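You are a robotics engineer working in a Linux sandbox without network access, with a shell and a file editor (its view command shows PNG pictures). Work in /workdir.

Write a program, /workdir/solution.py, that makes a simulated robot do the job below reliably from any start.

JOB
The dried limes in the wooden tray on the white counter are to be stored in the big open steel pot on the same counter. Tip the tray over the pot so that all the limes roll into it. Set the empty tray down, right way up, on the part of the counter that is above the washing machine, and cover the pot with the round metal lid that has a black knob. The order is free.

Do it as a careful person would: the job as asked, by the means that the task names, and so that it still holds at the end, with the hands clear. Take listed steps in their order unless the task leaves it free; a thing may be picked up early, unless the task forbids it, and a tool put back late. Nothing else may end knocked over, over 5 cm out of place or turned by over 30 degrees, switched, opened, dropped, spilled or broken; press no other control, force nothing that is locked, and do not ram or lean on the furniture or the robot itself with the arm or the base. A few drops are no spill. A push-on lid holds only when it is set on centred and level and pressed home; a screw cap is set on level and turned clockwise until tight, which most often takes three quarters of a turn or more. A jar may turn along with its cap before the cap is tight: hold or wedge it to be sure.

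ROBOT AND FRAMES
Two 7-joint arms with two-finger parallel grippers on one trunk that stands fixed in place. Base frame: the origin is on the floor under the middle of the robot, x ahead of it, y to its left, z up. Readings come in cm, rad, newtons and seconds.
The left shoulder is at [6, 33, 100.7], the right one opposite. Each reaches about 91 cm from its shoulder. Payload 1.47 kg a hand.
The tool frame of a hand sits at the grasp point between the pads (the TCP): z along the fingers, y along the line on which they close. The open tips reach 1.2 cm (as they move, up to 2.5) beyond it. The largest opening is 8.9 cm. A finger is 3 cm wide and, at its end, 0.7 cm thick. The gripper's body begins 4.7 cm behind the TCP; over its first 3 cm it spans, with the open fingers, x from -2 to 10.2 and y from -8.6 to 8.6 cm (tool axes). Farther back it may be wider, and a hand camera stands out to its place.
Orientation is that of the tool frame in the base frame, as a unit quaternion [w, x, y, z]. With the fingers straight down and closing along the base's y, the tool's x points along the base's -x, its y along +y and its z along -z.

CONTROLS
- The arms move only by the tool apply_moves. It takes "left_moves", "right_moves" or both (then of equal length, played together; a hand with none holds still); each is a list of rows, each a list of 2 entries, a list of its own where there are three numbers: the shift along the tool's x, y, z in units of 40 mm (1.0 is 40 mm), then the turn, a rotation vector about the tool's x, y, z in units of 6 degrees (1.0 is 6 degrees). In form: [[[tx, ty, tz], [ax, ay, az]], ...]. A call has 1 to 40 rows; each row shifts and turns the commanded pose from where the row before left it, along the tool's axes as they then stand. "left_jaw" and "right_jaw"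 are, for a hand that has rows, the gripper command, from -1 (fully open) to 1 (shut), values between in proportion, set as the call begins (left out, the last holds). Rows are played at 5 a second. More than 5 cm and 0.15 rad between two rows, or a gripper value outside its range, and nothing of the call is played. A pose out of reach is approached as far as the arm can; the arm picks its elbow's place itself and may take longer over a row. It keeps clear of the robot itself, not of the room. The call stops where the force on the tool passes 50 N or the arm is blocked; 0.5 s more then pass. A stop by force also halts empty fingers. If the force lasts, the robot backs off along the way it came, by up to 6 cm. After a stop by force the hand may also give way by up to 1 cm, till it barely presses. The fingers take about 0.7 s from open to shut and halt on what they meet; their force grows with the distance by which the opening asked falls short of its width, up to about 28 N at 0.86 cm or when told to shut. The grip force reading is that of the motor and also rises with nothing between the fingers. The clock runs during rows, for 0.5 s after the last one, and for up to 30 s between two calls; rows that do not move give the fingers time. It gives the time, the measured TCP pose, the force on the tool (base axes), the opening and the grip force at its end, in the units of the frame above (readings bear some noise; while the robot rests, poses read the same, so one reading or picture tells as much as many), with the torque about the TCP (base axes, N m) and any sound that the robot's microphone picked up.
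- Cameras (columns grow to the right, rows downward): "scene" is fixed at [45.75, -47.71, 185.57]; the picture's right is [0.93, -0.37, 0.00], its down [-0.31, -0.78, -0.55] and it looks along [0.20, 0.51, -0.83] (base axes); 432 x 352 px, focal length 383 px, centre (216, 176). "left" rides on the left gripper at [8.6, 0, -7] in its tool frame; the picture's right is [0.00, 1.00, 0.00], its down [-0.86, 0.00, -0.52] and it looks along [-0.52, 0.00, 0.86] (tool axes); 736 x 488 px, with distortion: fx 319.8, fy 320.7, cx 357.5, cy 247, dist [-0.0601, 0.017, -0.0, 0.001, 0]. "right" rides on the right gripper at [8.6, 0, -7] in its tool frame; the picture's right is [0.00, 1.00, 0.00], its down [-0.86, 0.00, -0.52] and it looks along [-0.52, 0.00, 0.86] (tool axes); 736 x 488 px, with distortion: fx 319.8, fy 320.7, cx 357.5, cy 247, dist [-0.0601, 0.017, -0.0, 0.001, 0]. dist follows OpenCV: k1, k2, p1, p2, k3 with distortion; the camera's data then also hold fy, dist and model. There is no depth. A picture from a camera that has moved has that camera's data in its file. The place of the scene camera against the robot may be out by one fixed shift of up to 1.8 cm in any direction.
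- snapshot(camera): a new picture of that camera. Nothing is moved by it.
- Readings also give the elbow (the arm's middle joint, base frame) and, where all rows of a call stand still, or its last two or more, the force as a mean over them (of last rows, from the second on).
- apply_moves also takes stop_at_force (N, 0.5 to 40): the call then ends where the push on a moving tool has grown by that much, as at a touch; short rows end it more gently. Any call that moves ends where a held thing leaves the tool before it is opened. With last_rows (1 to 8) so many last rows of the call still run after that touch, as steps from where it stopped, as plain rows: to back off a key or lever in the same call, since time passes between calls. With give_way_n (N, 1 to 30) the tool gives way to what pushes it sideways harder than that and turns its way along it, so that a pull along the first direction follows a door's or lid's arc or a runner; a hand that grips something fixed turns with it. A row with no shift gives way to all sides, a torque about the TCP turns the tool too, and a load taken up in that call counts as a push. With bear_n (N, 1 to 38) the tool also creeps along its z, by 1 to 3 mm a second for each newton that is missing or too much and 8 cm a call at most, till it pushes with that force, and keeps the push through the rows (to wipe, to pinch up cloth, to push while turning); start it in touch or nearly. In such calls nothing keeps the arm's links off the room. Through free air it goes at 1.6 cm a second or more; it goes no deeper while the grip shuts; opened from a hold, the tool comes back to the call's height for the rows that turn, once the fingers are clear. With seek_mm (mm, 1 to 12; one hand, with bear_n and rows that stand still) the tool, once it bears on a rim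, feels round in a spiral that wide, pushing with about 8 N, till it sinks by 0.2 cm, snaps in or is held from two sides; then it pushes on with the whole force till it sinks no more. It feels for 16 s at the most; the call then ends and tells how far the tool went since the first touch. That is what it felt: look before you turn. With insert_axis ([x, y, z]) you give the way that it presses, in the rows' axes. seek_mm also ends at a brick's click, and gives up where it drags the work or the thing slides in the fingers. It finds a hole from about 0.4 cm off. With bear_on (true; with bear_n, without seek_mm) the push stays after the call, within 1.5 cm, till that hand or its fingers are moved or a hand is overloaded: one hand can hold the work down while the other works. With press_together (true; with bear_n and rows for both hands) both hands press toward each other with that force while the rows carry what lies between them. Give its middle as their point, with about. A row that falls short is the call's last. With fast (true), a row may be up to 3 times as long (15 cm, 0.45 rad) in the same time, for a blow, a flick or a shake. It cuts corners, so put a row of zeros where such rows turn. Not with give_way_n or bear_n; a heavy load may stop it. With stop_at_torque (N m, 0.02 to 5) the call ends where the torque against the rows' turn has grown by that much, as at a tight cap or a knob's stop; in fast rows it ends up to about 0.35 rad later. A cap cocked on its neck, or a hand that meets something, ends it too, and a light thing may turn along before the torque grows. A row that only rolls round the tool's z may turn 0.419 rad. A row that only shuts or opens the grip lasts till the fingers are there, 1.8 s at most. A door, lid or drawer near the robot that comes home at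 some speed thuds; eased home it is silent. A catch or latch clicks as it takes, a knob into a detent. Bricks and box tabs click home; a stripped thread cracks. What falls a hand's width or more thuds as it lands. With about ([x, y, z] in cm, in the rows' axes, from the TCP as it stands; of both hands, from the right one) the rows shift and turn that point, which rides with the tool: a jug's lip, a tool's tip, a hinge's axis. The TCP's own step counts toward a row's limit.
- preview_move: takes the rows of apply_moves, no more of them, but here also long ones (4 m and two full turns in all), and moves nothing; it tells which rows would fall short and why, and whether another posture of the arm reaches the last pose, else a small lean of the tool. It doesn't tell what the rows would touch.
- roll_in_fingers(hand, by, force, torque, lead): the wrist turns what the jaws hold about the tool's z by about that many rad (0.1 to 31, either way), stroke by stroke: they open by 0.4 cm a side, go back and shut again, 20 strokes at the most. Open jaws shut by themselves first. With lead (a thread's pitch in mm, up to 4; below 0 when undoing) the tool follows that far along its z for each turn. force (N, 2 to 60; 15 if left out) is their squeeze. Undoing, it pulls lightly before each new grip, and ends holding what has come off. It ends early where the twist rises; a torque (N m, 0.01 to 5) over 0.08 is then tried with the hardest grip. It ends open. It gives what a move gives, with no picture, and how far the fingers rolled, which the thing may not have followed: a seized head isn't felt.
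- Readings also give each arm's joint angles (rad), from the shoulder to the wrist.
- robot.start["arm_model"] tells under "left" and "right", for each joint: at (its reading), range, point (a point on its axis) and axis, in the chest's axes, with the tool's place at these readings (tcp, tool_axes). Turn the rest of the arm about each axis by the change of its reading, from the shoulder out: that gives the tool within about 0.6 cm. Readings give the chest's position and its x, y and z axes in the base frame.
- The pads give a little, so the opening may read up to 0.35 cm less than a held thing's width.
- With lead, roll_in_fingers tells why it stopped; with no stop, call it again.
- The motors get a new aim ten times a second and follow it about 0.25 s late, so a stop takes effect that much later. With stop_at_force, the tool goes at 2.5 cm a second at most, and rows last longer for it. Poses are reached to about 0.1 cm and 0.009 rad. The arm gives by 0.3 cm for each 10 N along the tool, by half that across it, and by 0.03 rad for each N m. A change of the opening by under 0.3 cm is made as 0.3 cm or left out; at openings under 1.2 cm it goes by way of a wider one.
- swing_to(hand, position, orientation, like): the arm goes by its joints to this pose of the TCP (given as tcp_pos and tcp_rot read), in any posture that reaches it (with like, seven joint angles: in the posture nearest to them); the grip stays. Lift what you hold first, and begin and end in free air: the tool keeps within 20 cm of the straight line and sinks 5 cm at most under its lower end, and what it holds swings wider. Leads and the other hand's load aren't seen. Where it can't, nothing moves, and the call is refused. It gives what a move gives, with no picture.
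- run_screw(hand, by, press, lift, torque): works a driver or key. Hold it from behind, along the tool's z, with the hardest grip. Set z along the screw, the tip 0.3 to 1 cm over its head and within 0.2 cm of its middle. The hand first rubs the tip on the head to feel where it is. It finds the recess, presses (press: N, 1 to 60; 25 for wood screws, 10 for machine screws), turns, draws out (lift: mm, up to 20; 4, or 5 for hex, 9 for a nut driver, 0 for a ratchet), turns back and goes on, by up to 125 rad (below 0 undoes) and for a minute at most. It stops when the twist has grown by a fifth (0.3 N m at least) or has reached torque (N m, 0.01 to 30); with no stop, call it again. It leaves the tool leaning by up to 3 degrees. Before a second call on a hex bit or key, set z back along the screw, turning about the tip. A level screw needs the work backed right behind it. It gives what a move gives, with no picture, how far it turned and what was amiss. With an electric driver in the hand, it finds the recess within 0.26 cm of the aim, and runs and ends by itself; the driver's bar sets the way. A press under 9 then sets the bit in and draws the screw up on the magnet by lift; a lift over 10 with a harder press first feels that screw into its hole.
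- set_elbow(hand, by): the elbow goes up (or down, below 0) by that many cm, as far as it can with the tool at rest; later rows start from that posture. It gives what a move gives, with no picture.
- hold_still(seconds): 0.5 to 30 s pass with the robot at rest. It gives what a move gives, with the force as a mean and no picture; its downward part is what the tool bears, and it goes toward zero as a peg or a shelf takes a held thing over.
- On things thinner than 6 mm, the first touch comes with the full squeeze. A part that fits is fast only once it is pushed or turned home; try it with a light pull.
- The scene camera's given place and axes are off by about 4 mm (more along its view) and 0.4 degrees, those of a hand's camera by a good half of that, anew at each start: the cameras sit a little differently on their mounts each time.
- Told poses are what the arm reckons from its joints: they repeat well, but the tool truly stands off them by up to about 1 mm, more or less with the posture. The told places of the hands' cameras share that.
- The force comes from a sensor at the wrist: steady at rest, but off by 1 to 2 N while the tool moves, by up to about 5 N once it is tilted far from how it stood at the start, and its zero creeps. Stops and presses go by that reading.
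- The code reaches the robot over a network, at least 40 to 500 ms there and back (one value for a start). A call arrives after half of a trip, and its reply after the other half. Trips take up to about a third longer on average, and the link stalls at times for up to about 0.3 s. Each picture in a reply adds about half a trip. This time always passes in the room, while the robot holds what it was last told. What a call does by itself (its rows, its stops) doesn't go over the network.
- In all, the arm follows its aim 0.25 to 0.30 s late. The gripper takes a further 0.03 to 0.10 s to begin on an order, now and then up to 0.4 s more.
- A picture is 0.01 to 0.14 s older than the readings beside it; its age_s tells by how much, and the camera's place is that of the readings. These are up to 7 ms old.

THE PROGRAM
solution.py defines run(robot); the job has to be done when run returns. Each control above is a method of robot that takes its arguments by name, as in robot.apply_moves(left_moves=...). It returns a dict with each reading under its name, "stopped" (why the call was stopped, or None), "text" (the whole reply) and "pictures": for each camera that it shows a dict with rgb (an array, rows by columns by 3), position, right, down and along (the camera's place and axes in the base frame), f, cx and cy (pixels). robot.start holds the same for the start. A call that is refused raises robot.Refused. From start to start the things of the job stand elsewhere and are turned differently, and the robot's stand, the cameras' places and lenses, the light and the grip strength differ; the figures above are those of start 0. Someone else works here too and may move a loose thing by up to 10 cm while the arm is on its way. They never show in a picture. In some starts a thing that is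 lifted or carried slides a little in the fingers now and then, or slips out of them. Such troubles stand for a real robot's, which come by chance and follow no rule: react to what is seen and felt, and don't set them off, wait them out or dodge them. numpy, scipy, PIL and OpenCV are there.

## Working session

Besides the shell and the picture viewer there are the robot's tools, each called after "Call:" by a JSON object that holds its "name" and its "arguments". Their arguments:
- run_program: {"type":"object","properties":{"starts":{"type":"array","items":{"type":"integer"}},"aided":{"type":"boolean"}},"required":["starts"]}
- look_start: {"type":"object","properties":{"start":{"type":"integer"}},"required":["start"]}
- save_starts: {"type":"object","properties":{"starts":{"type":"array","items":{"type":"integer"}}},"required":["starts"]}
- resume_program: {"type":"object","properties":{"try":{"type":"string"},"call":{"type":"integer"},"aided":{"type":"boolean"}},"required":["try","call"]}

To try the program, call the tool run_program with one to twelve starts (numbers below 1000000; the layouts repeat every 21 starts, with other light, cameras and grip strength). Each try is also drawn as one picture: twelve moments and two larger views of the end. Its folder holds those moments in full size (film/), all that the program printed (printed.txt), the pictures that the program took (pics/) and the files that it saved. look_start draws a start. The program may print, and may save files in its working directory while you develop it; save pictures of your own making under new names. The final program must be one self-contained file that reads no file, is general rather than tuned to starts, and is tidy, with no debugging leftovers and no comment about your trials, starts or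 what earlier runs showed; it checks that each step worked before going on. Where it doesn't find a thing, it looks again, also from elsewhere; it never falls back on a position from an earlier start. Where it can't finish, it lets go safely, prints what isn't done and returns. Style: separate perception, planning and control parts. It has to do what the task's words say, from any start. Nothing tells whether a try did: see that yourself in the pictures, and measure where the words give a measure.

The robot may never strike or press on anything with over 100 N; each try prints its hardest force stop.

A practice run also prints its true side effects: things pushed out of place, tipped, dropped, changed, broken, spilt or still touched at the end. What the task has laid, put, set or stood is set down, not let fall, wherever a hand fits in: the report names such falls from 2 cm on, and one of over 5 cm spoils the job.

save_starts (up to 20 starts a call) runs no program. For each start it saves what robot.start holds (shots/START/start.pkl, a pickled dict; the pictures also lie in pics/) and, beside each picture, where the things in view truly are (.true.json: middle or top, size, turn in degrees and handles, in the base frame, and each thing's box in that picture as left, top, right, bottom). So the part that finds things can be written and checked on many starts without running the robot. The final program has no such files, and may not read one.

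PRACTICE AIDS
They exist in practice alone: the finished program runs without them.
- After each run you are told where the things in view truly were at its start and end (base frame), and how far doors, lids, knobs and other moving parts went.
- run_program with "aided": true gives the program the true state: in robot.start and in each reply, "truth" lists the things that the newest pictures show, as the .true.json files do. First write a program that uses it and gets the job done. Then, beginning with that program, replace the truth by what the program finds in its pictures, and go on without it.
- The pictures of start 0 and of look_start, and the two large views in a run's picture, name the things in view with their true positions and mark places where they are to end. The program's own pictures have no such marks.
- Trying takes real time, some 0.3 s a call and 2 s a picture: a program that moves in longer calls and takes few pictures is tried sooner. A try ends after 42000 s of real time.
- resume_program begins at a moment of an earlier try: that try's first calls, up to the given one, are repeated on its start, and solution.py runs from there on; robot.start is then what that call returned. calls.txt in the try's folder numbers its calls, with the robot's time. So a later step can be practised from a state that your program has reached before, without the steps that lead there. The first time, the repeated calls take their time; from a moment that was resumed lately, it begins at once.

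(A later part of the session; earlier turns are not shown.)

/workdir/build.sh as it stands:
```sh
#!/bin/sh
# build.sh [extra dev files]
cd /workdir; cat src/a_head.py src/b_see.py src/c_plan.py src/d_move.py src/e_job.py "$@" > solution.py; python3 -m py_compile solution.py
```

```bash
cd /workdir && cat src/e_job.py
```

```text
# ------------------------------------------------------------------------------------------------- the job

HOME = {"right": viewpoint((48, -14, 132), 0, 55), "left": viewpoint((45, 33, 132), 0, 55)}
COUNTER_LOOKOUTS = [("left", viewpoint((60, 36, 132), -15, 48)), ("right", viewpoint((60, -24, 132), 15, 48)),
                    ("left", viewpoint((52, 50, 132), -20, 55)), ("right", viewpoint((52, -36, 132), 20, 55))]
WASHER_LOOKOUTS = [("left", viewpoint((36, 26, 130), 0, 38)), ("right", viewpoint((36, -12, 130), 0, 38))]
WALL_OPENING, KNOB_OPENING, LIME_OPENING = 2.2, 6.5, 5.0


class Job:
    """Looks, takes the next step that is still needed, and looks again until none is."""

    def __init__(self, robot):
        self.robot = robot
        self.failures = (Setback, robot.Refused)
        self.left, self.right = Arm(robot, "left"), Arm(robot, "right")
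        self.arms = {"left": self.left, "right": self.right}
        self.views = {}
        self.washer = self.pot = self.tray = self.lid = None
        self.strays, self.stains, self.fumbled, self.blocked = [], [], [], []
        self.tray_grip = self.lid_grip = None
        self.tray_set_at, self.lid_set_down = None, False
        self.pouring = self.end_wall_lined = False
        self.tray_taken, self.tray_empty, self.pot_filled, self.pot_in_place = False, False, False, True
        self.pours = self.regrips = self.coverings = 0

    # The order of the work

    def work(self):
        setbacks = 0
        for _ in range(60):
            try:
                self.survey()
                step = self.next_step()
                if step is None:
                    return
                step()
            except self.failures as reason:
                print(f"Setback: {reason}")
                self.let_go()
                setbacks += 1
                if setbacks == 10:
                    return

    def next_step(self):
        if is_slanted(self.lid):
            return self.park_lid
        if is_slanted(self.tray) or self.end_wall_lined:
            return self.rearrange_tray
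        if self.tray_empty is None:
            return self.inspect_tray
        must_gather = any(self.worth_trying(lime) for lime in self.strays)
        must_pour = not self.tray_empty and self.pours < 5
        if self.is_covered() and (must_gather or must_pour or not self.pot_in_place):
            return self.park_lid
        if must_gather:
            return self.gather_stray
        if must_pour:
            return self.empty_tray
        if not self.tray_is_placed():
            return self.move_tray
        return None if self.lid_is_placed() else self.cover_pot

    def not_done(self):
        checks = {"the tray is not known to be empty": self.tray_empty,
                  "no limes were seen in the pot": self.pot_filled,
                  f"{len(self.strays)} lime(s) lie on the counter": not self.strays,
                  "the tray is not set down above the washing machine": self.tray_is_placed(),
                  "the pot is not covered": self.lid_is_placed()}
        return [text for text, passed in checks.items() if not passed]

    def is_covered(self):
        return self.lid is not None and self.lid[2, 3] > POT_RIM_Z - 1

    def tray_is_placed(self):
        return (self.tray is not None and self.tray_set_at is not None and not is_slanted(self.tray)
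                and overhang(self.tray, self.washer) < overhang(self.tray_set_at, self.washer) + 2.0)

    def lid_is_placed(self):
        return (self.is_covered() and self.lid_set_down and self.pot_in_place
                and gap_between(self.lid, self.pot) < 0.3 + 0.3 * min(self.coverings, 3))

    def worth_trying(self, lime):
        return len(self.fumbled) < 30 and sum(np.linalg.norm(lime - place) < 2.5 for place in self.fumbled) < 2

    def let_go(self):
        """Puts down what a hand still holds, and takes both hands clear."""
        for arm, put_down in ((self.left, self.set_tray_down), (self.right, self.return_lid)):
            with contextlib.suppress(*self.failures):
                if arm.holding and (self.tray_grip if arm is self.left else self.lid_grip) is not None:
                    put_down()
            with contextlib.suppress(*self.failures):
                if arm.holding:
                    arm.feel(UP * (COUNTER_Z - arm.pose[2, 3]), 7)
                    arm.open(arm.opening + 2)
        self.tray_grip = self.lid_grip = None
        for arm in self.homing_order():
            with contextlib.suppress(*self.failures):
                self.go_home(arm)

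    def homing_order(self):
        """The hand that has gone farther toward the other's side makes way first."""
        middle = (HOME["left"][1, 3] + HOME["right"][1, 3]) / 2
        hands_are_to_the_right = (self.left.pose[1, 3] + self.right.pose[1, 3]) / 2 < middle
        return (self.left, self.right) if hands_are_to_the_right else (self.right, self.left)

    def go_home(self, arm):
        with contextlib.suppress(Setback):
            arm.travel(HOME[arm.side], opening=FULL_OPENING)
        if not arm.is_at(HOME[arm.side]) or arm.is_wound_up():
            arm.swing(HOME[arm.side])

    # Looking

    def survey(self):
        if self.views:
            for arm in self.homing_order():
                self.go_home(arm)
        else:
            for arm in (self.right, self.left):
                arm.swing(HOME[arm.side])
        self.views = {side: arm.look() for side, arm in self.arms.items()}
        self.tray = self.lid = None
        if self.washer is None:
            first_views = [View(self.robot.start["pictures"][side], FULL_OPENING) for side in self.arms]
            self.washer = self.find("washing machine", find_washer, first_views, WASHER_LOOKOUTS)
        from_right = [self.views["right"], self.views["left"]]
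        self.lid = self.find("lid", find_lid, from_right)
        if self.is_covered() and self.pot is not None:
            self.pot_in_place = all(pot_stands_at(view, self.pot) for view in from_right)
        else:
            self.pot, self.pot_in_place = self.find("pot", find_pot, from_right), True
        self.tray = self.find("tray", find_tray, from_right[::-1])
        for view in from_right:
            self.note_strays(view)

    def find(self, name, finder, views, lookouts=COUNTER_LOOKOUTS):
        """What the finder makes of the first view that shows the thing, going to other viewpoints if need be."""
        for view in itertools.chain(views, (self.look_from(*lookout) for lookout in lookouts)):
            found = finder(view)
            if found is not None:
                return found
        raise Setback(f"the {name} is not to be seen standing as it should")

    def look_from(self, side, pose):
        self.arms[side].travel(pose, opening=FULL_OPENING)
        view = self.arms[side].look()
        self.go_home(self.arms[side])
        return view

    def strays_in(self, view):
        return find_strays(view, self.washer, [apply(self.pot, POT_HULL), apply(self.tray, TRAY_BODY)])

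    def note_strays(self, view):
        """Takes note of loose limes; spots that were there before the tray was first taken are not limes."""
        for spot in self.strays_in(view):
            if all(np.linalg.norm(spot - known) > 2.2 for known in self.strays + self.stains):
                (self.strays if self.tray_taken else self.stains).append(spot)

    def follow_pot(self, view):
        """Tells whether the view shows the pot in another place, and takes note of that place."""
        pot = find_pot(view)
        has_moved = pot is not None and gap_between(pot, self.pot) > 1.5
        if has_moved:
            self.pot = pot
        return has_moved

    def watch_tray(self):
        """Sees with the right hand's camera how the tray lies in the left hand, and whether the pot has moved.

        A tray that hangs too low to pass over the pot is raised and levelled where it is.
        """
        view = self.right.look()
        self.follow_pot(view)
        grip = held_tray(view, self.left.pose, self.tray_grip)
        if grip is not None:
            self.tray_grip = grip
            tray = self.left.pose @ inverse(grip)
            if lowest(tray, TRAY_SHAPE) < CARRY_Z - 1:
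                self.left.move(at_height(levelled(tray), CARRY_Z + 1) @ grip, step=1.6, turn_step=3.0)
        return grip is not None

    # The tray

    def empty_tray(self):
        self.check_hold(self.take_tray(end_grips))
        self.tip_tray(0, 40, 1.6)
        self.follow_pot(self.right.look())
        self.pours += 1
        self.tip_tray(40, POUR_TILTS[-1], 1.3)
        self.left.wait()
        self.tray_empty = None
        self.set_tray_down()
        self.inspect_tray()

    def inspect_tray(self):
        self.left.travel(viewpoint(self.tray[:3, 3] + [-10, 0, 32], 0, 36), opening=FULL_OPENING)
        view = self.left.look()
        tray = fit_tray(view, self.tray)
        if tray is None:
            raise Setback("the tray is no longer where it was seen")
        self.tray, self.tray_empty = tray, bool(lime_evidence(view, tray) < 0.29)
        self.note_strays(view)

    def move_tray(self):
        self.take_tray(end_grips)
        self.set_tray_down()

    def rearrange_tray(self):
        """Takes the tray by a side, lets the limes roll away from its end wall and sets it down level."""
        self.take_tray(side_grips)
        if not self.tray_empty:
            low = moved(self.hover_with_tray(), UP * 2.5)
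            rocked = low @ shift(y=-TRAY_HALF[1]) @ turn("x", 25) @ shift(y=TRAY_HALF[1])
            self.left.move(*(tray @ self.tray_grip for tray in (low, rocked, low)), step=1.6, turn_step=1.6)
        self.set_tray_down()
        self.tray_set_at = None

    def take_tray(self, grips_for):
        """Takes the tray by a wall and lifts it above the pot's rim; gives the grip as it was taken."""
        arm = self.left
        self.end_wall_lined = False
        self.right.travel(viewpoint(self.pot[:3, 3] + [-20, -40, 31.5], 67, 88), opening=FULL_OPENING)
        if not any(self.straddle_wall(grip) for grip in grips_for(arm.model, self.tray, self.pot)):
            self.end_wall_lined = grips_for is end_grips
            raise Setback("the fingers do not get down astride the tray's wall")
        if not arm.shut(0.15, 0.7):
            arm.open(WALL_OPENING + arm.opening)
            raise Setback("the fingers did not close on the tray's wall")
        self.tray_taken, self.pouring, self.tray_set_at, self.blocked = True, False, None, []
        taken_at = arm.pose
        self.tray_grip = first_grip = inverse(self.tray) @ taken_at
        aside = self.lift(arm, self.tray, TRAY_RIM)
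        if not self.watch_tray():
            self.tray_grip = None
            arm.move(aside, moved(taken_at, UP * 2), step=1.5)
            raise Setback("the tray does not lie in the hand as it should")
        return first_grip

    def straddle_wall(self, grip):
        """Lowers the open fingers on both sides of the wall; tells whether they got down past the limes."""
        arm = self.left
        arm.travel(self.tray @ moved(grip, UP * 9), opening=WALL_OPENING)
        expected, self.tray = self.tray, fit_tray(arm.look(), self.tray)
        if self.tray is None or gap_between(self.tray, expected) > 2.5:
            raise Setback("the tray is no longer where it was seen")
        arm.move(self.tray @ moved(grip, UP * 4.6))
        arm.feel(-self.tray[:3, 2] * 4.6, 5)
        return (inverse(self.tray) @ arm.pose)[2, 3] < grip[2, 3] + 0.4

    def lift(self, arm, thing, outline):
        """Lifts a thing level to the carrying height without brushing the pot; gives the pose from which it rose."""
        grip = inverse(thing) @ arm.pose
        arm.move(moved(arm.pose, UP * 1.5), step=0.5)
        offset = sidestep(apply(thing, outline), self.pot, 2.0) * (thing[2, 3] < POT_RIM_Z - 1)
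        aside = moved(arm.pose, offset)
        arm.move(aside, at_height(levelled(moved(thing, offset)), CARRY_Z) @ grip, step=1.4, turn_step=3.0)
        return aside

    def check_hold(self, first_grip):
        sunk, turned = grip_slip(first_grip, self.tray_grip)
        if self.regrips < 2 and (sunk > 1.3 or turned > 9):
            self.regrips += 1
            raise Setback("the tray has slid in the fingers and has to be taken anew")

    def tip_tray(self, first, last, pace, raised=0.0):
        self.pouring = True
        path = Pour(self.left.model, self.pot, self.tray_grip).path(first, last, pace)
        self.left.move(*(moved(tray @ self.tray_grip, UP * raised) for tray in path), step=2.5, turn_step=5.5)

    def set_tray_down(self):
        arm = self.left
        tilt = tilt_of(arm.pose @ inverse(self.tray_grip))
        if self.pouring and tilt > 12:
            self.tip_tray(tilt, 0, 4.0, raised=2.0)
        self.pouring = False
        for _ in range(3):
            place = self.hover_with_tray()
            hand = place @ self.tray_grip
            arm.move(moved(hand, UP * 2.5), step=1.6)
            if arm.feel(-UP * 4.5, 6) and arm.pose[2, 3] < hand[2, 3] + 1.6:
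                arm.open(WALL_OPENING)
                self.tray, self.tray_set_at, self.tray_grip = place, place, None
                arm.move(moved(arm.pose, UP * 6))
                return
            self.blocked.append(place[:3, 3])
            arm.move(at_height(place, CARRY_Z) @ self.tray_grip, step=1.6)
        raise Setback("the tray does not come to rest on the counter")

    def hover_with_tray(self):
        """Carries the tray over the place where it is to stand, and gives that place."""
        for _ in range(2):
            self.watch_tray()
            obstacles = [(self.lid[:3, 3], LID_RADIUS + 1.5)] + [(lime, LIME_RADIUS + 1) for lime in self.strays]
            place = tray_place(self.left.model, self.tray_grip, self.pot, self.washer, obstacles, self.blocked)
            if place is None:
                raise Setback("there is no room for the tray above the washing machine")
            self.left.move(at_height(place, CARRY_Z + 1) @ self.tray_grip, step=2.0, turn_step=4.5)
        return place

    # Limes that missed the pot

    def gather_stray(self):
        """Puts a loose lime back in the tray, or in the pot if the hand that has it does not reach the tray."""
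        lime = self.strays.pop(next(index for index, lime in enumerate(self.strays) if self.worth_trying(lime)))
        self.fumbled.append(lime)
        obstacles = np.vstack([apply(self.tray, TRAY_WALLS), apply(self.lid, LID_BODY)])
        plans = ((arm, lime_grip(arm.model, lime, self.pot, obstacles)) for arm in (self.left, self.right))
        arm, hand = next((plan for plan in plans if plan[1] is not None), (None, None))
        if arm is None:
            print("A lime lies where no hand can take it")
            return
        other = self.right if arm is self.left else self.left
        other.travel(moved(HOME[other.side], [0, 18 if other is self.left else -28, 0]))
        arm.travel(moved(hand, UP * 9), opening=FULL_OPENING)
        seen = min(self.strays_in(arm.look()), key=lambda found: np.linalg.norm(found - lime), default=None)
        if seen is None or np.linalg.norm(seen - lime) > 2.5:
            return
        hand = moved(hand, seen - lime)
        arm.move(moved(hand, UP * 4), opening=LIME_OPENING)
        arm.feel(-UP * 4, 5)
        if not arm.shut(1.2, 4.5):
            arm.open(LIME_OPENING)
            return
        over_tray, over_pot = (facing(arm.model, place) @ pinch(lean, 4.0)
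                               for place, lean in ((self.tray, 40), (self.pot, 60)))
        if arm.model.spare_reach(over_tray, at_height(over_tray, TRAVEL_Z)) > 1.0:
            arm.travel(over_tray)
            arm.feel(-UP * 2.8, 3)
            self.tray_empty = False
        else:
            arm.travel(over_pot)
        arm.open(LIME_OPENING)

    # The lid

    def inspect_pot(self, grip):
        """Looks into the pot for the limes, and round it for any that have missed."""
        arm = self.right
        arm.travel(moved(facing(arm.model, self.pot) @ shift(-9.5) @ grip, UP * 11), opening=FULL_OPENING)
        view = arm.look()
        if self.follow_pot(view):
            raise Setback("the pot is no longer where it was seen")
        self.pot_filled = pot_holds_limes(view, self.pot)
        self.note_strays(view)

    def cover_pot(self):
        grip = knob_grip(self.right.model, self.lid, self.pot)
        if self.is_covered():
            correction = level_offset(self.lid, self.pot)
            self.take_lid(grip)
            self.set_lid_down(moved(self.lid, correction))
        else:
            self.inspect_pot(grip)
            if any(self.worth_trying(lime) for lime in self.strays):
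                return
            self.take_lid(grip)
            if self.follow_pot(self.left.look()):
                raise Setback("the pot is no longer where it was seen")
            self.set_lid_down(self.pot)
        self.coverings += 1

    def parking_place(self):
        return shift(self.washer.front + 17, self.pot[1, 3] - 36, COUNTER_Z)

    def park_lid(self):
        self.take_lid(knob_grip(self.right.model, self.lid, self.parking_place()))
        self.set_lid_down(self.parking_place())

    def return_lid(self):
        self.set_lid_down(self.lid if self.is_covered() else self.parking_place())

    def take_lid(self, grip):
        arm = self.right
        self.go_home(arm)
        arm.swing(facing(arm.model, self.lid) @ grip @ shift(3, 0, -9))
        view = arm.look()
        seen = fit_resting(view, LID_SHAPE, [self.lid], NEAR_SPANS) if is_slanted(self.lid) else find_lid(view)
        if seen is None or gap_between(seen, self.lid) > 2.5:
            raise Setback("the lid is no longer where it was seen")
        self.lid = facing(arm.model, seen)
        arm.move(self.lid @ moved(grip, UP * 3), opening=KNOB_OPENING)
        arm.feel(-self.lid[:3, 2] * 3, 5)
        if not arm.shut(2.9, 4.3):
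            arm.open(KNOB_OPENING)
            raise Setback("the fingers did not close on the lid's knob")
        self.lid_set_down = False
        self.lid_grip = inverse(self.lid) @ arm.pose
        self.lift(arm, self.lid, circle(LID_RADIUS + 0.2))

    def set_lid_down(self, place):
        arm = self.right
        place = facing(arm.model, place)
        arm.move(at_height(place, CARRY_Z) @ self.lid_grip, step=1.6)
        grip = held_lid(arm.look(), arm.pose, self.lid_grip)
        hand = place @ self.lid_grip
        if grip is not None:
            hand = moved(hand, level_offset(arm.pose @ inverse(grip), place))
        arm.move(moved(hand, UP * 2.5), step=1.6)
        if not arm.feel(-UP * 4, 8, step=0.3):
            raise Setback("the lid found no support")
        arm.open(KNOB_OPENING)
        self.lid_grip, self.lid_set_down = None, True
        arm.move(moved(arm.pose, UP * 4))


def run(robot):
    job = Job(robot)
    job.work()
    job.let_go()
    missing = job.not_done()
    print("Not done: " + "; ".join(missing) if missing else "Done.")
```

```bash
cd /workdir && ./build.sh dev/hook.py && cat dev/hook.py && cat dev/brief.sh
```

```text
# ---- dev hook
def yaw_of(pose): return bearing(pose[:2, 0])
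_LOG = open('log.txt', 'w')
def L(*a): print(*a, file=_LOG, flush=True)
def _s(o):
    if isinstance(o, np.ndarray) and o.shape == (4, 4):
        return f'{np.round(o[:3,3],2).tolist()} yaw {yaw_of(o):.1f} tilt {tilt_of(o):.1f}'
    if isinstance(o, np.ndarray): return str(np.round(o, 2).tolist())
    if isinstance(o, list): return '[' + ', '.join(map(_s, o)) + ']'
    return str(o)
_last = [None]
def _wrap(name):
    f = globals()[name]
    def g(*a, **k):
        o = f(*a, **k); t = _last[0]; _last[0] = None
        L('    ', name, _s(o), '' if t is None else f'| z{t.pose[2,3]:.2f} {np.round(t.values,2).tolist()} s{t.support:.2f} v{t.seen:.2f}'); return o
    globals()[name] = g
_fs = fit_shape
def fit_shape(*a, **k):
    o = _fs(*a, **k); _last[0] = o._replace(pose=o.pose.copy()); return o
for _n in ('find_pot', 'find_lid', 'fit_tray', 'fit_fallen', 'held_tray', 'held_lid', 'find_washer', 'tray_place', 'find_strays', 'lime_evidence', 'pot_holds_limes', 'pot_stands_at', 'find_any_lid', 'find_any_tray'):
    if _n in globals(): _wrap(_n)
class _Robot:
    def __init__(s, r): s.r = r; s.start = r.start; s.Refused = r.Refused; s.n = 0; s.p = 0
    def __getattr__(s, name):
        def g(**k):
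            s.n += 1
            o = getattr(s.r, name)(**k)
            if name == 'snapshot': s.p += 1
            if name == 'snapshot':
                T = o.get('truth', [])
                lim = [t['centre'] for t in T if t['name'] == 'dried lime']
                L(s.n, 'snap', k['camera'], *[(t['name'][-4:], t['centre'], t['yaw'], t['tilt']) for t in T if t['name'] != 'dried lime'], *([lim] if globals().get('LIMES') else []))
            else:
                h = k.get('hand') or ('left' if 'left_moves' in k else 'right')
                L(s.n, name[:5], h[0], len(k.get(h + '_moves', [])), *[f'{a}={b:.2f}' for a, b in k.items() if isinstance(b, (int, float))], 't', o['t'], o[h + '_tcp_pos'], 'f', o.get(h + '_mean force', o[h + '_contact_force']), 'q', ' '.join(f'{q:.1f}' for q in o[h + '_joint angles']), 'w', o[h + '_gripper_width'], (o['stopped'] or '')[:60], o.get('sound', '') or '')
            return o
        return g
_run = run
def run(robot):
    import traceback
    try: _run(_Robot(robot))
    except Exception: print('CRASH', traceback.format_exc()[-500:])
_print = print
def print(*a, **k):
    if 'file' not in k: _print('>>', *a, file=_LOG, flush=True)
    _print(*a, **k)
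#!/bin/sh
# brief.sh dir : perception + setbacks only
grep -E "^>>|find_pot|fit_tray|fit_fallen|held_|tray_place|lime_ev|find_lid|strays \[\[|stopped|thud" $1/log.txt | sed -e 's/| z.*\] s/s/' -e 's/ tilt 0.0//' -e 's/^ *//' -e 's/ f \[.*\] q.* w / w /' | cut -c1-110 | uniq
```

Call:
{"name": "run_program", "arguments": {"starts": [76,77,78,79,80,81,82,83]}}

```text
start 76: the program ran to its end; ended at 123 s after 57 calls; force stops 0; side effects: none; picture: runs/053_start76/film.png
truly, at the start (base frame, cm): dried lime tray middle [71.0, 33.0, 89.5], turned 0.0 degrees; festive pot middle [77.0, 5.0, 94.0], turned 0.0 degrees; dried lime middle [78.0, 41.8, 89.0], turned 179.0 degrees; dried lime middle [69.0, 41.3, 88.8], turned 74.0 degrees; dried lime middle [63.6, 43.0, 89.1], turned -167.0 degrees; dried lime middle [73.8, 36.8, 89.1], turned 144.0 degrees; dried lime middle [69.6, 36.4, 88.8], turned -17.0 degrees; dried lime middle [64.3, 38.9, 88.8], turned 133.0 degrees; dried lime middle [78.0, 32.5, 89.3], turned 171.0 degrees; dried lime middle [73.8, 33.3, 89.1], turned -108.0 degrees; dried lime middle [69.0, 33.1, 89.3], turned -174.0 degrees; dried lime middle [63.7, 32.1, 88.9], turned 157.0 degrees; dried lime middle [77.7, 28.2, 89.3], turned -6.0 degrees; dried lime middle [72.1, 28.4, 88.9], turned -91.0 degrees; dried lime middle [69.6, 28.4, 88.8], turned -140.0 degrees; dried lime middle [64.2, 29.2, 88.9], turned -179.0 degrees
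truly, at the end (base frame, cm): dried lime tray middle [73.7, 30.1, 89.5], turned 90.0 degrees; festive pot middle [77.0, 5.0, 94.0], turned 0.0 degrees; counter above the washer top [79.0, 13.0, 87.5], turned 0.0 degrees; festive pot lid middle [76.9, 4.9, 102.9], turned -173.0 degrees; washer power button middle [53.5, -18.5, 78.5], slid to -0.0 (shut 0.0, open 0.3)
truly, parts that move: washer power button slides from 0 (shut) to 3 (open) mm: -0 at the start, -0 to -0 on the way, -0 at the end
Done.

start 77: the program ran to its end; ended at 138 s after 68 calls; force stops 0; side effects: none; picture: runs/053_start77/film.png
truly, at the start (base frame, cm): dried lime tray middle [71.0, 28.0, 89.5], turned 0.0 degrees; festive pot middle [77.0, 0.0, 94.0], turned 0.0 degrees; dried lime middle [78.0, 36.8, 89.0], turned 179.0 degrees; dried lime middle [69.0, 36.3, 88.8], turned 74.0 degrees; dried lime middle [63.6, 38.0, 89.1], turned -167.0 degrees; dried lime middle [73.8, 31.8, 89.1], turned 144.0 degrees; dried lime middle [69.6, 31.4, 88.8], turned -17.0 degrees; dried lime middle [64.3, 33.9, 88.8], turned 133.0 degrees; dried lime middle [78.0, 27.5, 89.3], turned 171.0 degrees; dried lime middle [73.8, 28.3, 89.1], turned -108.0 degrees; dried lime middle [69.0, 28.1, 89.3], turned -174.0 degrees; dried lime middle [63.7, 27.1, 88.9], turned 157.0 degrees; dried lime middle [77.7, 23.2, 89.3], turned -6.0 degrees; dried lime middle [72.1, 23.4, 88.9], turned -91.0 degrees; dried lime middle [69.6, 23.4, 88.8], turned -140.0 degrees; dried lime middle [64.2, 24.2, 88.9], turned -179.0 degrees
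truly, at the end (base frame, cm): dried lime tray middle [73.8, 25.0, 89.5], turned 90.0 degrees; festive pot middle [77.0, 0.0, 94.0], turned 0.0 degrees; festive pot lid middle [76.8, 0.1, 102.9], turned 11.0 degrees; boiler reset button middle [81.2, -10.4, 146.4], slid to -0.0 (shut 0.0, open 0.3); boiler radiator heat knob middle [80.2, -11.1, 150.6], turned to 90.0 degrees (shut 0.0, open 180.0); boiler tap heat knob middle [80.2, -6.5, 150.6], turned to 90.0 degrees (shut 0.0, open 180.0); washer power button middle [53.5, -23.5, 78.5], slid to -0.0 (shut 0.0, open 0.3); boiler season knob middle [80.2, -1.9, 150.6], turned to 60.0 degrees (shut 0.0, open 120.0)
truly, parts that move: boiler reset button slides from 0 (shut) to 3 (open) mm: -0 at the start, -0 to -0 on the way, -0 at the end; boiler radiator heat knob turns from 0 (shut) to 180 (open) degrees: 90 at the start, 90 to 90 on the way, 90 at the end; boiler tap heat knob turns from 0 (shut) to 180 (open) degrees: 90 at the start, 90 to 90 on the way, 90 at the end; washer power button slides from 0 (shut) to 3 (open) mm: -0 at the start, -0 to -0 on the way, -0 at the end; boiler season knob turns from 0 (shut) to 120 (open) degrees: 60 at the start, 60 to 60 on the way, 60 at the end
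Setback: what the left hand held has slipped out
Done.

start 78: the program ran to its end; ended at 165 s after 84 calls; force stops 0; side effects: none; picture: runs/053_start78/film.png
truly, at the start (base frame, cm): dried lime tray middle [71.0, 33.0, 89.5], turned 0.0 degrees; festive pot middle [77.0, 5.0, 94.0], turned 0.0 degrees; dried lime middle [78.0, 41.8, 89.0], turned 179.0 degrees; dried lime middle [69.0, 41.3, 88.8], turned 74.0 degrees; dried lime middle [63.6, 43.0, 89.1], turned -167.0 degrees; dried lime middle [73.8, 36.8, 89.1], turned 144.0 degrees; dried lime middle [69.6, 36.4, 88.8], turned -17.0 degrees; dried lime middle [64.3, 38.9, 88.8], turned 133.0 degrees; dried lime middle [78.0, 32.5, 89.3], turned 171.0 degrees; dried lime middle [73.8, 33.3, 89.1], turned -108.0 degrees; dried lime middle [69.0, 33.1, 89.3], turned -174.0 degrees; dried lime middle [63.7, 32.1, 88.9], turned 157.0 degrees; dried lime middle [77.7, 28.2, 89.3], turned -6.0 degrees; dried lime middle [72.1, 28.4, 88.9], turned -91.0 degrees; dried lime middle [69.6, 28.4, 88.8], turned -140.0 degrees; dried lime middle [64.2, 29.2, 88.9], turned -179.0 degrees
truly, at the end (base frame, cm): dried lime tray middle [73.7, 30.3, 89.5], turned 90.0 degrees; festive pot middle [77.0, 5.0, 94.0], turned 0.0 degrees; festive pot lid middle [76.8, 4.7, 102.9], turned -171.0 degrees; washer power button middle [53.5, -18.5, 78.5], slid to -0.0 (shut 0.0, open 0.3)
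truly, parts that move: washer power button slides from 0 (shut) to 3 (open) mm: -0 at the start, -0 to -0 on the way, -0 at the end
Setback: the tray is no longer where it was seen
Done.

start 79: the program ran to its end; ended at 122 s after 56 calls; force stops 0; side effects: none; picture: runs/053_start79/film.png
truly, at the start (base frame, cm): dried lime tray middle [71.0, 38.0, 89.5], turned 0.0 degrees; festive pot middle [77.0, 10.0, 94.0], turned 0.0 degrees; dried lime middle [78.0, 46.8, 89.0], turned 179.0 degrees; dried lime middle [69.0, 46.3, 88.8], turned 74.0 degrees; dried lime middle [63.6, 48.0, 89.1], turned -167.0 degrees; dried lime middle [73.8, 41.8, 89.1], turned 144.0 degrees; dried lime middle [69.6, 41.4, 88.8], turned -17.0 degrees; dried lime middle [64.3, 43.9, 88.8], turned 133.0 degrees; dried lime middle [78.0, 37.5, 89.3], turned 171.0 degrees; dried lime middle [73.8, 38.3, 89.1], turned -108.0 degrees; dried lime middle [69.0, 38.1, 89.3], turned -174.0 degrees; dried lime middle [63.7, 37.1, 88.9], turned 157.0 degrees; dried lime middle [77.7, 33.2, 89.3], turned -6.0 degrees; dried lime middle [72.1, 33.4, 88.9], turned -91.0 degrees; dried lime middle [69.6, 33.4, 88.8], turned -140.0 degrees; dried lime middle [64.2, 34.2, 88.9], turned -179.0 degrees
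truly, at the end (base frame, cm): dried lime tray middle [73.6, 34.9, 89.5], turned 90.0 degrees; festive pot middle [77.0, 10.0, 94.0], turned 0.0 degrees; festive pot lid middle [77.0, 10.1, 102.9], turned -156.0 degrees; washer power button middle [53.5, -13.5, 78.5], slid to -0.0 (shut 0.0, open 0.3); boiler reset button middle [81.2, -0.4, 146.4], slid to -0.0 (shut 0.0, open 0.3)
truly, parts that move: washer power button slides from 0 (shut) to 3 (open) mm: -0 at the start, -0 to -0 on the way, -0 at the end; boiler reset button slides from 0 (shut) to 3 (open) mm: -0 at the start, -0 to -0 on the way, -0 at the end
Done.

start 80: the program ran to its end; ended at 142 s after 56 calls; force stops 0; side effects: none; picture: runs/053_start80/film.png
truly, at the start (base frame, cm): dried lime tray middle [76.0, 33.0, 89.5], turned 0.0 degrees; festive pot middle [82.0, 5.0, 94.0], turned 0.0 degrees; dried lime middle [83.0, 41.8, 89.0], turned 179.0 degrees; dried lime middle [74.0, 41.3, 88.8], turned 74.0 degrees; dried lime middle [68.6, 43.0, 89.1], turned -167.0 degrees; dried lime middle [78.8, 36.8, 89.1], turned 144.0 degrees; dried lime middle [74.6, 36.4, 88.8], turned -17.0 degrees; dried lime middle [69.3, 38.9, 88.8], turned 133.0 degrees; dried lime middle [83.0, 32.5, 89.3], turned 171.0 degrees; dried lime middle [78.8, 33.3, 89.1], turned -108.0 degrees; dried lime middle [74.0, 33.1, 89.3], turned -174.0 degrees; dried lime middle [68.7, 32.1, 88.9], turned 157.0 degrees; dried lime middle [82.7, 28.2, 89.3], turned -6.0 degrees; dried lime middle [77.1, 28.4, 88.9], turned -91.0 degrees; dried lime middle [74.6, 28.4, 88.8], turned -140.0 degrees; dried lime middle [69.2, 29.2, 88.9], turned -179.0 degrees
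truly, at the end (base frame, cm): dried lime tray middle [78.6, 31.0, 89.5], turned 89.0 degrees; festive pot middle [82.0, 5.0, 94.0], turned 0.0 degrees; festive pot lid middle [82.2, 5.1, 102.9], turned -164.0 degrees; washer power button middle [58.5, -18.5, 78.5], slid to -0.0 (shut 0.0, open 0.3)
truly, parts that move: washer power button slides from 0 (shut) to 3 (open) mm: -0 at the start, -0 to -0 on the way, -0 at the end
Done.

start 81: the program ran to its end; ended at 133 s after 55 calls; force stops 0; side effects: none; picture: runs/053_start81/film.png
truly, at the start (base frame, cm): dried lime tray middle [71.0, 33.0, 89.5], turned 0.0 degrees; festive pot middle [77.0, 5.0, 94.0], turned 0.0 degrees; dried lime middle [78.0, 41.8, 89.0], turned 179.0 degrees; dried lime middle [69.0, 41.3, 88.8], turned 74.0 degrees; dried lime middle [63.6, 43.0, 89.1], turned -167.0 degrees; dried lime middle [73.8, 36.8, 89.1], turned 144.0 degrees; dried lime middle [69.6, 36.4, 88.8], turned -17.0 degrees; dried lime middle [64.3, 38.9, 88.8], turned 133.0 degrees; dried lime middle [78.0, 32.5, 89.3], turned 171.0 degrees; dried lime middle [73.8, 33.3, 89.1], turned -108.0 degrees; dried lime middle [69.0, 33.1, 89.3], turned -174.0 degrees; dried lime middle [63.7, 32.1, 88.9], turned 157.0 degrees; dried lime middle [77.7, 28.2, 89.3], turned -6.0 degrees; dried lime middle [72.1, 28.4, 88.9], turned -91.0 degrees; dried lime middle [69.6, 28.4, 88.8], turned -140.0 degrees; dried lime middle [64.2, 29.2, 88.9], turned -179.0 degrees
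truly, at the end (base frame, cm): dried lime tray middle [74.6, 30.2, 89.5], turned 90.0 degrees; festive pot middle [77.0, 5.0, 94.0], turned 0.0 degrees; counter above the washer top [79.0, 13.0, 87.5], turned 0.0 degrees; festive pot lid middle [77.0, 4.9, 102.9], turned -169.0 degrees; washer power button middle [53.5, -18.5, 78.5], slid to -0.0 (shut 0.0, open 0.3)
truly, parts that move: washer power button slides from 0 (shut) to 3 (open) mm: -0 at the start, -0 to -0 on the way, -0 at the end
Done.

start 82: the program ran to its end; ended at 119 s after 56 calls; force stops 0; side effects: none; picture: runs/053_start82/film.png
truly, at the start (base frame, cm): dried lime tray middle [71.0, 33.0, 89.5], turned 0.0 degrees; festive pot middle [77.0, 5.0, 94.0], turned 0.0 degrees; dried lime middle [78.0, 41.8, 89.0], turned 179.0 degrees; dried lime middle [69.0, 41.3, 88.8], turned 74.0 degrees; dried lime middle [63.6, 43.0, 89.1], turned -167.0 degrees; dried lime middle [73.8, 36.8, 89.1], turned 144.0 degrees; dried lime middle [69.6, 36.4, 88.8], turned -17.0 degrees; dried lime middle [64.3, 38.9, 88.8], turned 133.0 degrees; dried lime middle [78.0, 32.5, 89.3], turned 171.0 degrees; dried lime middle [73.8, 33.3, 89.1], turned -108.0 degrees; dried lime middle [69.0, 33.1, 89.3], turned -174.0 degrees; dried lime middle [63.7, 32.1, 88.9], turned 157.0 degrees; dried lime middle [77.7, 28.2, 89.3], turned -6.0 degrees; dried lime middle [72.1, 28.4, 88.9], turned -91.0 degrees; dried lime middle [69.6, 28.4, 88.8], turned -140.0 degrees; dried lime middle [64.2, 29.2, 88.9], turned -179.0 degrees
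truly, at the end (base frame, cm): dried lime tray middle [73.6, 29.6, 89.5], turned 90.0 degrees; festive pot middle [77.0, 5.0, 94.0], turned 0.0 degrees; festive pot lid middle [77.0, 4.6, 102.9], turned 8.0 degrees; washer power button middle [53.5, -18.5, 78.5], slid to -0.0 (shut 0.0, open 0.3)
truly, parts that move: washer power button slides from 0 (shut) to 3 (open) mm: -0 at the start, -0 to -0 on the way, -0 at the end
Done.

start 83: the program ran to its end; ended at 207 s after 87 calls; force stops 0; side effects: none; picture: runs/053_start83/film.png
truly, at the start (base frame, cm): dried lime tray middle [76.0, 33.0, 89.5], turned 0.0 degrees; festive pot middle [82.0, 5.0, 94.0], turned 0.0 degrees; dried lime middle [83.0, 41.8, 89.0], turned 179.0 degrees; dried lime middle [74.0, 41.3, 88.8], turned 74.0 degrees; dried lime middle [68.6, 43.0, 89.1], turned -167.0 degrees; dried lime middle [78.8, 36.8, 89.1], turned 144.0 degrees; dried lime middle [74.6, 36.4, 88.8], turned -17.0 degrees; dried lime middle [69.3, 38.9, 88.8], turned 133.0 degrees; dried lime middle [83.0, 32.5, 89.3], turned 171.0 degrees; dried lime middle [78.8, 33.3, 89.1], turned -108.0 degrees; dried lime middle [74.0, 33.1, 89.3], turned -174.0 degrees; dried lime middle [68.7, 32.1, 88.9], turned 157.0 degrees; dried lime middle [82.7, 28.2, 89.3], turned -6.0 degrees; dried lime middle [77.1, 28.4, 88.9], turned -91.0 degrees; dried lime middle [74.6, 28.4, 88.8], turned -140.0 degrees; dried lime middle [69.2, 29.2, 88.9], turned -179.0 degrees
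truly, at the end (base frame, cm): dried lime tray middle [78.7, 30.5, 89.5], turned 90.0 degrees; festive pot middle [82.0, 5.0, 94.0], turned 0.0 degrees; festive pot lid middle [82.1, 5.2, 102.9], turned 90.0 degrees; washer power button middle [58.5, -18.5, 78.5], slid to -0.0 (shut 0.0, open 0.3)
truly, parts that move: washer power button slides from 0 (shut) to 3 (open) mm: -0 at the start, -0 to -0 on the way, -0 at the end
Done.
```

```bash
cd /workdir && for s in 76 77 78 83; do echo == $s; dev/brief.sh runs/053_start$s; done
```

```text
== 76
find_lid [72.55, -21.8, 87.5] yaw 0.0 s0.97 v1.00
find_pot [77.18, 4.82, 100.5] yaw 0.0 s0.99 v1.00
fit_tray [71.25, 33.37, 87.5] yaw -0.3 s0.99 v1.00
fit_tray [71.14, 33.31, 87.5] yaw -0.1 s1.00 v0.57
find_pot [77.26, 5.13, 100.5] yaw 3.0 s1.00 v1.00
held_tray [-0.32, 13.25, 3.59] yaw 0.0 tilt 155.1 s0.37 v1.00
find_pot [77.1, 4.87, 100.5] yaw 0.0 s0.98 v1.00
find_pot [77.12, 4.96, 100.5] yaw 0.0 s1.00 v1.00
held_tray [-0.39, 13.25, 3.49] yaw 0.0 tilt 155.1 s0.21 v1.00
tray_place [73.5, 30.1, 87.5] yaw 90.0 
find_pot [77.23, 5.11, 100.5] yaw 3.0 s1.00 v1.00
held_tray [-0.36, 13.25, 3.53] yaw 0.0 tilt 154.5 s0.13 v1.00
tray_place [73.5, 30.1, 87.5] yaw 90.0 
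25 apply l 11 stop_at_force=6.00 t 69.7 [60.27, 29.7, 90.79] w 0.32 stopped in row 9 (left hand): the force on
fit_tray [73.91, 30.43, 87.5] yaw 89.7 s0.99 v1.00
lime_evidence 0.19050226 
find_lid [72.57, -21.79, 87.5] yaw 0.0 s0.97 v1.00
find_pot [77.21, 4.86, 100.5] yaw 0.0 s1.00 v1.00
fit_tray [73.92, 30.5, 87.5] yaw 89.4 s0.65 v1.00
find_pot [77.17, 4.8, 100.5] yaw 0.0 s1.00 v0.99
find_lid [72.69, -21.78, 87.5] yaw 0.0 s0.91 v0.77
find_pot [77.61, 5.0, 100.5] yaw -3.0 s0.98 v1.00
held_lid [-0.39, 0.13, 6.37] yaw -0.4 tilt 126.3 s0.95 v0.61
51 apply r 14 stop_at_force=8.00 t 114.3 [76.74, 4.78, 106.28] w 3.76 stopped in row 13 (right hand): the forc
find_lid [77.37, 4.86, 100.5] yaw 0.0 s0.95 v1.00
fit_tray [73.92, 30.5, 87.5] yaw 89.4 s0.66 v1.00
>> Done.
== 77
find_lid [68.97, -21.76, 87.5] yaw 0.0 s0.96 v1.00
find_pot [77.06, 0.26, 100.5] yaw 0.0 s0.92 v1.00
fit_tray [70.95, 28.13, 87.5] yaw -0.2 s0.45 v1.00
fit_tray [71.18, 28.02, 87.5] yaw -0.1 s1.00 v0.55
12 apply l 12 t 24.9 [70.61, 41.31, 97.71] w 0.0 stopped in row 6 (left hand): the held thing left the tool;  
>> Setback: what the left hand held has slipped out
find_lid [68.96, -21.76, 87.5] yaw 0.0 s0.96 v1.00
find_pot [77.09, 0.23, 100.5] yaw 0.0 s0.90 v1.00
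fit_tray [71.13, 28.28, 87.5] yaw -0.1 s0.99 v1.00
fit_tray [71.31, 28.2, 87.5] yaw 0.1 s1.00 v0.57
find_pot [77.02, 0.48, 100.5] yaw 3.0 s0.98 v1.00
held_tray [-0.02, 13.2, 3.54] yaw 0.0 tilt 154.8 s0.36 v1.00
find_pot [76.95, 0.39, 100.5] yaw 3.0 s0.97 v1.00
find_pot [76.91, 0.26, 100.5] yaw 3.0 s1.00 v1.00
held_tray [0.39, 13.2, 4.26] yaw 0.0 tilt 155.5 s0.26 v1.00
tray_place [73.5, 25.4, 87.5] yaw 90.0 
find_pot [77.01, 0.51, 100.5] yaw 3.0 s1.00 v1.00
held_tray [0.38, 13.2, 4.63] yaw 0.0 tilt 155.0 s0.19 v1.00
tray_place [73.5, 25.4, 87.5] yaw 90.0 
38 apply l 11 stop_at_force=6.00 t 91.4 [60.42, 25.82, 91.53] w 0.29 stopped in row 11 (left hand): the force 
fit_tray [73.95, 25.1, 87.5] yaw 90.1 s1.00 v0.98
lime_evidence 0.10657123 
find_lid [68.99, -21.76, 87.5] yaw 0.0 s0.95 v1.00
find_pot [77.18, 0.26, 100.5] yaw 0.0 s0.99 v1.00
fit_tray [73.76, 25.22, 87.5] yaw 89.9 s0.67 v1.00
find_pot [76.99, 0.16, 100.5] yaw 0.0 s1.00 v1.00
find_lid [68.68, -21.91, 87.5] yaw 0.0 s0.95 v0.73
find_pot [77.27, -0.34, 100.5] yaw -3.0 s0.98 v1.00
held_lid [0.09, -0.02, 7.68] yaw 0.0 tilt 129.0 s0.86 v0.58
63 apply r 14 stop_at_force=8.00 t 132.0 [76.71, 0.09, 107.27] w 3.29 stopped in row 10 (right hand): the forc
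find_lid [77.11, 0.36, 100.5] yaw 0.0 s0.92 v1.00
fit_tray [73.76, 25.2, 87.5] yaw 89.8 s0.67 v1.00
>> Done.
== 78
find_lid [71.63, -16.65, 87.5] yaw 0.0 s0.96 v1.00
find_pot [77.28, 4.94, 100.5] yaw 0.0 s1.00 v1.00
fit_tray [70.81, 32.99, 87.5] yaw -0.1 s0.99 v1.00
fit_tray [70.67, 32.85, 87.5] yaw 0.0 s1.00 v0.55
find_pot [77.32, 5.42, 100.5] yaw 3.0 s0.97 v1.00
held_tray [-0.76, 13.23, 3.85] yaw 0.1 tilt 155.4 s0.33 v1.00
find_pot [77.29, 5.35, 100.5] yaw 3.0 s0.96 v1.00
find_pot [77.27, 5.28, 100.5] yaw 3.0 s0.98 v1.00
held_tray [-0.93, 13.23, 3.81] yaw 0.1 tilt 154.9 s0.22 v1.00
tray_place [73.5, 30.0, 87.5] yaw 90.0 
find_pot [77.32, 5.4, 100.5] yaw 3.0 s0.98 v1.00
held_tray [-0.87, 13.23, 3.79] yaw 0.1 tilt 154.1 s0.19 v1.00
tray_place [73.5, 30.0, 87.5] yaw 90.0 
25 apply l 11 stop_at_force=6.00 t 67.2 [60.3, 29.25, 90.81] w 0.31 stopped in row 10 (left hand): the force o
fit_tray None s0.42 v0.98
>> Setback: the tray is no longer where it was seen
find_lid [71.72, -16.68, 87.5] yaw 0.0 s0.93 v1.00
find_pot [77.29, 4.93, 100.5] yaw 0.0 s0.98 v1.00
fit_tray [78.72, 32.17, 87.5] yaw 89.7 s0.68 v1.00
fit_tray [78.72, 32.04, 87.5] yaw 89.7 s1.00 v0.98
lime_evidence 0.19218706 
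find_lid [71.8, -16.72, 87.5] yaw 0.0 s0.93 v1.00
find_pot [77.35, 4.95, 100.5] yaw 0.0 s0.93 v1.00
fit_tray [78.78, 32.24, 87.5] yaw 89.7 s1.00 v1.00
fit_tray [79.11, 31.91, 87.5] yaw 89.7 s0.97 v0.54
find_pot [77.27, 5.34, 100.5] yaw 3.0 s0.98 v1.00
held_tray [-0.46, 13.33, 3.73] yaw -0.1 tilt 154.7 s0.16 v1.00
find_pot [77.28, 5.34, 100.5] yaw 3.0 s0.99 v1.00
held_tray [-0.44, 13.33, 3.68] yaw -0.1 tilt 154.8 s0.15 v1.00
tray_place [73.5, 30.0, 87.5] yaw 90.0 
find_pot [77.29, 5.35, 100.5] yaw 3.0 s1.00 v1.00
held_tray [-0.43, 13.33, 3.63] yaw -0.1 tilt 154.6 s0.16 v1.00
tray_place [73.5, 30.0, 87.5] yaw 90.0 
56 apply l 11 stop_at_force=6.00 t 116.5 [60.29, 29.55, 90.76] w 0.31 stopped in row 10 (left hand): the force
find_lid [71.74, -16.68, 87.5] yaw 0.0 s0.94 v1.00
find_pot [77.27, 4.95, 100.5] yaw 0.0 s0.93 v1.00
fit_tray [73.49, 30.28, 87.5] yaw 89.6 s0.67 v1.00
find_pot [77.13, 4.97, 100.5] yaw 0.0 s1.00 v1.00
find_lid [71.51, -16.68, 87.5] yaw 0.0 s0.98 v0.78
find_pot [77.14, 4.65, 100.5] yaw -3.0 s0.98 v1.00
held_lid [-0.61, 0.06, 6.57] yaw -0.2 tilt 126.6 s0.90 v0.60
79 apply r 14 stop_at_force=8.00 t 158.6 [76.46, 4.42, 106.12] w 3.77 stopped in row 13 (right hand): the forc
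find_lid [77.33, 4.69, 100.5] yaw 0.0 s0.95 v1.00
fit_tray [73.48, 30.29, 87.5] yaw 89.7 s0.98 v1.00
>> Done.
== 83
find_lid [69.94, -15.5, 87.5] yaw 0.0 s0.97 v1.00
find_pot [82.13, 5.14, 100.5] yaw 0.0 s0.98 v1.00
fit_tray [76.14, 33.27, 87.5] yaw -0.1 s1.00 v1.00
fit_tray [76.14, 33.05, 87.5] yaw 0.0 s1.00 v0.57
find_pot [81.54, 5.11, 100.5] yaw 0.0 s1.00 v1.00
held_tray [0.26, 13.34, 3.3] yaw -0.3 tilt 154.1 s0.34 v1.00
find_pot [81.53, 5.08, 100.5] yaw 0.0 s0.94 v1.00
find_pot [81.47, 4.91, 100.5] yaw -3.0 s0.99 v1.00
held_tray [0.39, 13.34, 3.15] yaw -0.4 tilt 155.1 s0.26 v1.00
tray_place [78.5, 30.3, 87.5] yaw 90.0 
find_pot [81.6, 5.21, 100.5] yaw 3.0 s1.00 v1.00
held_tray [0.26, 13.34, 2.96] yaw -0.3 tilt 155.0 s0.25 v1.00
tray_place [78.5, 30.3, 87.5] yaw 90.0 
25 apply l 11 stop_at_force=6.00 t 71.6 [65.17, 30.62, 90.76] w 0.32 stopped in row 8 (left hand): the force o
fit_tray [78.78, 31.11, 87.5] yaw 89.3 s0.98 v0.98
lime_evidence 0.29020643 
find_lid [69.94, -15.54, 87.5] yaw 0.0 s0.96 v1.00
find_pot [82.15, 5.12, 100.5] yaw 0.0 s1.00 v1.00
fit_tray [78.72, 31.23, 87.5] yaw 89.2 s1.00 v1.00
fit_tray [78.41, 31.04, 87.5] yaw 89.3 s0.99 v0.58
find_pot [81.6, 5.21, 100.5] yaw 0.0 s1.00 v1.00
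held_tray [-0.6, 13.27, 3.38] yaw -0.1 tilt 155.5 s0.23 v1.00
find_pot [81.54, 5.08, 100.5] yaw 0.0 s0.91 v1.00
find_pot [81.48, 4.93, 100.5] yaw 0.0 s0.99 v1.00
held_tray [-0.23, 13.27, 3.37] yaw -0.2 tilt 156.1 s0.27 v1.00
tray_place [78.5, 30.3, 87.5] yaw 90.0 
find_pot [81.6, 5.21, 100.5] yaw 3.0 s0.99 v1.00
held_tray [-0.3, 13.27, 3.26] yaw -0.1 tilt 155.4 s0.25 v1.00
tray_place [78.5, 30.3, 87.5] yaw 90.0 
56 apply l 11 stop_at_force=6.00 t 151.3 [65.3, 30.02, 90.84] w 0.32 stopped in row 9 (left hand): the force o
fit_tray [78.85, 30.63, 87.5] yaw 90.1 s0.99 v0.99
lime_evidence 0.19822314 
find_lid [69.9, -15.54, 87.5] yaw 0.0 s0.97 v1.00
find_pot [82.19, 5.13, 100.5] yaw 0.0 s0.98 v1.00
fit_tray [78.78, 30.77, 87.5] yaw 89.8 s0.67 v1.00
find_pot [81.84, 5.07, 100.5] yaw 0.0 s1.00 v0.89
find_lid [69.88, -15.55, 87.5] yaw 0.0 s0.91 v0.74
find_pot [82.54, 4.9, 100.5] yaw -3.0 s0.98 v1.00
held_lid [-0.95, -0.28, 6.12] yaw -0.1 tilt 121.9 s0.95 v0.61
81 apply r 14 stop_at_force=8.00 t 197.6 [81.33, 4.7, 106.12] w 3.73 stopped in row 14 (right hand): the force
find_lid [82.46, 5.38, 100.5] yaw 0.0 s0.94 v1.00
fit_tray [78.77, 30.77, 87.5] yaw 89.9 s0.68 v1.00
>> Done.
```

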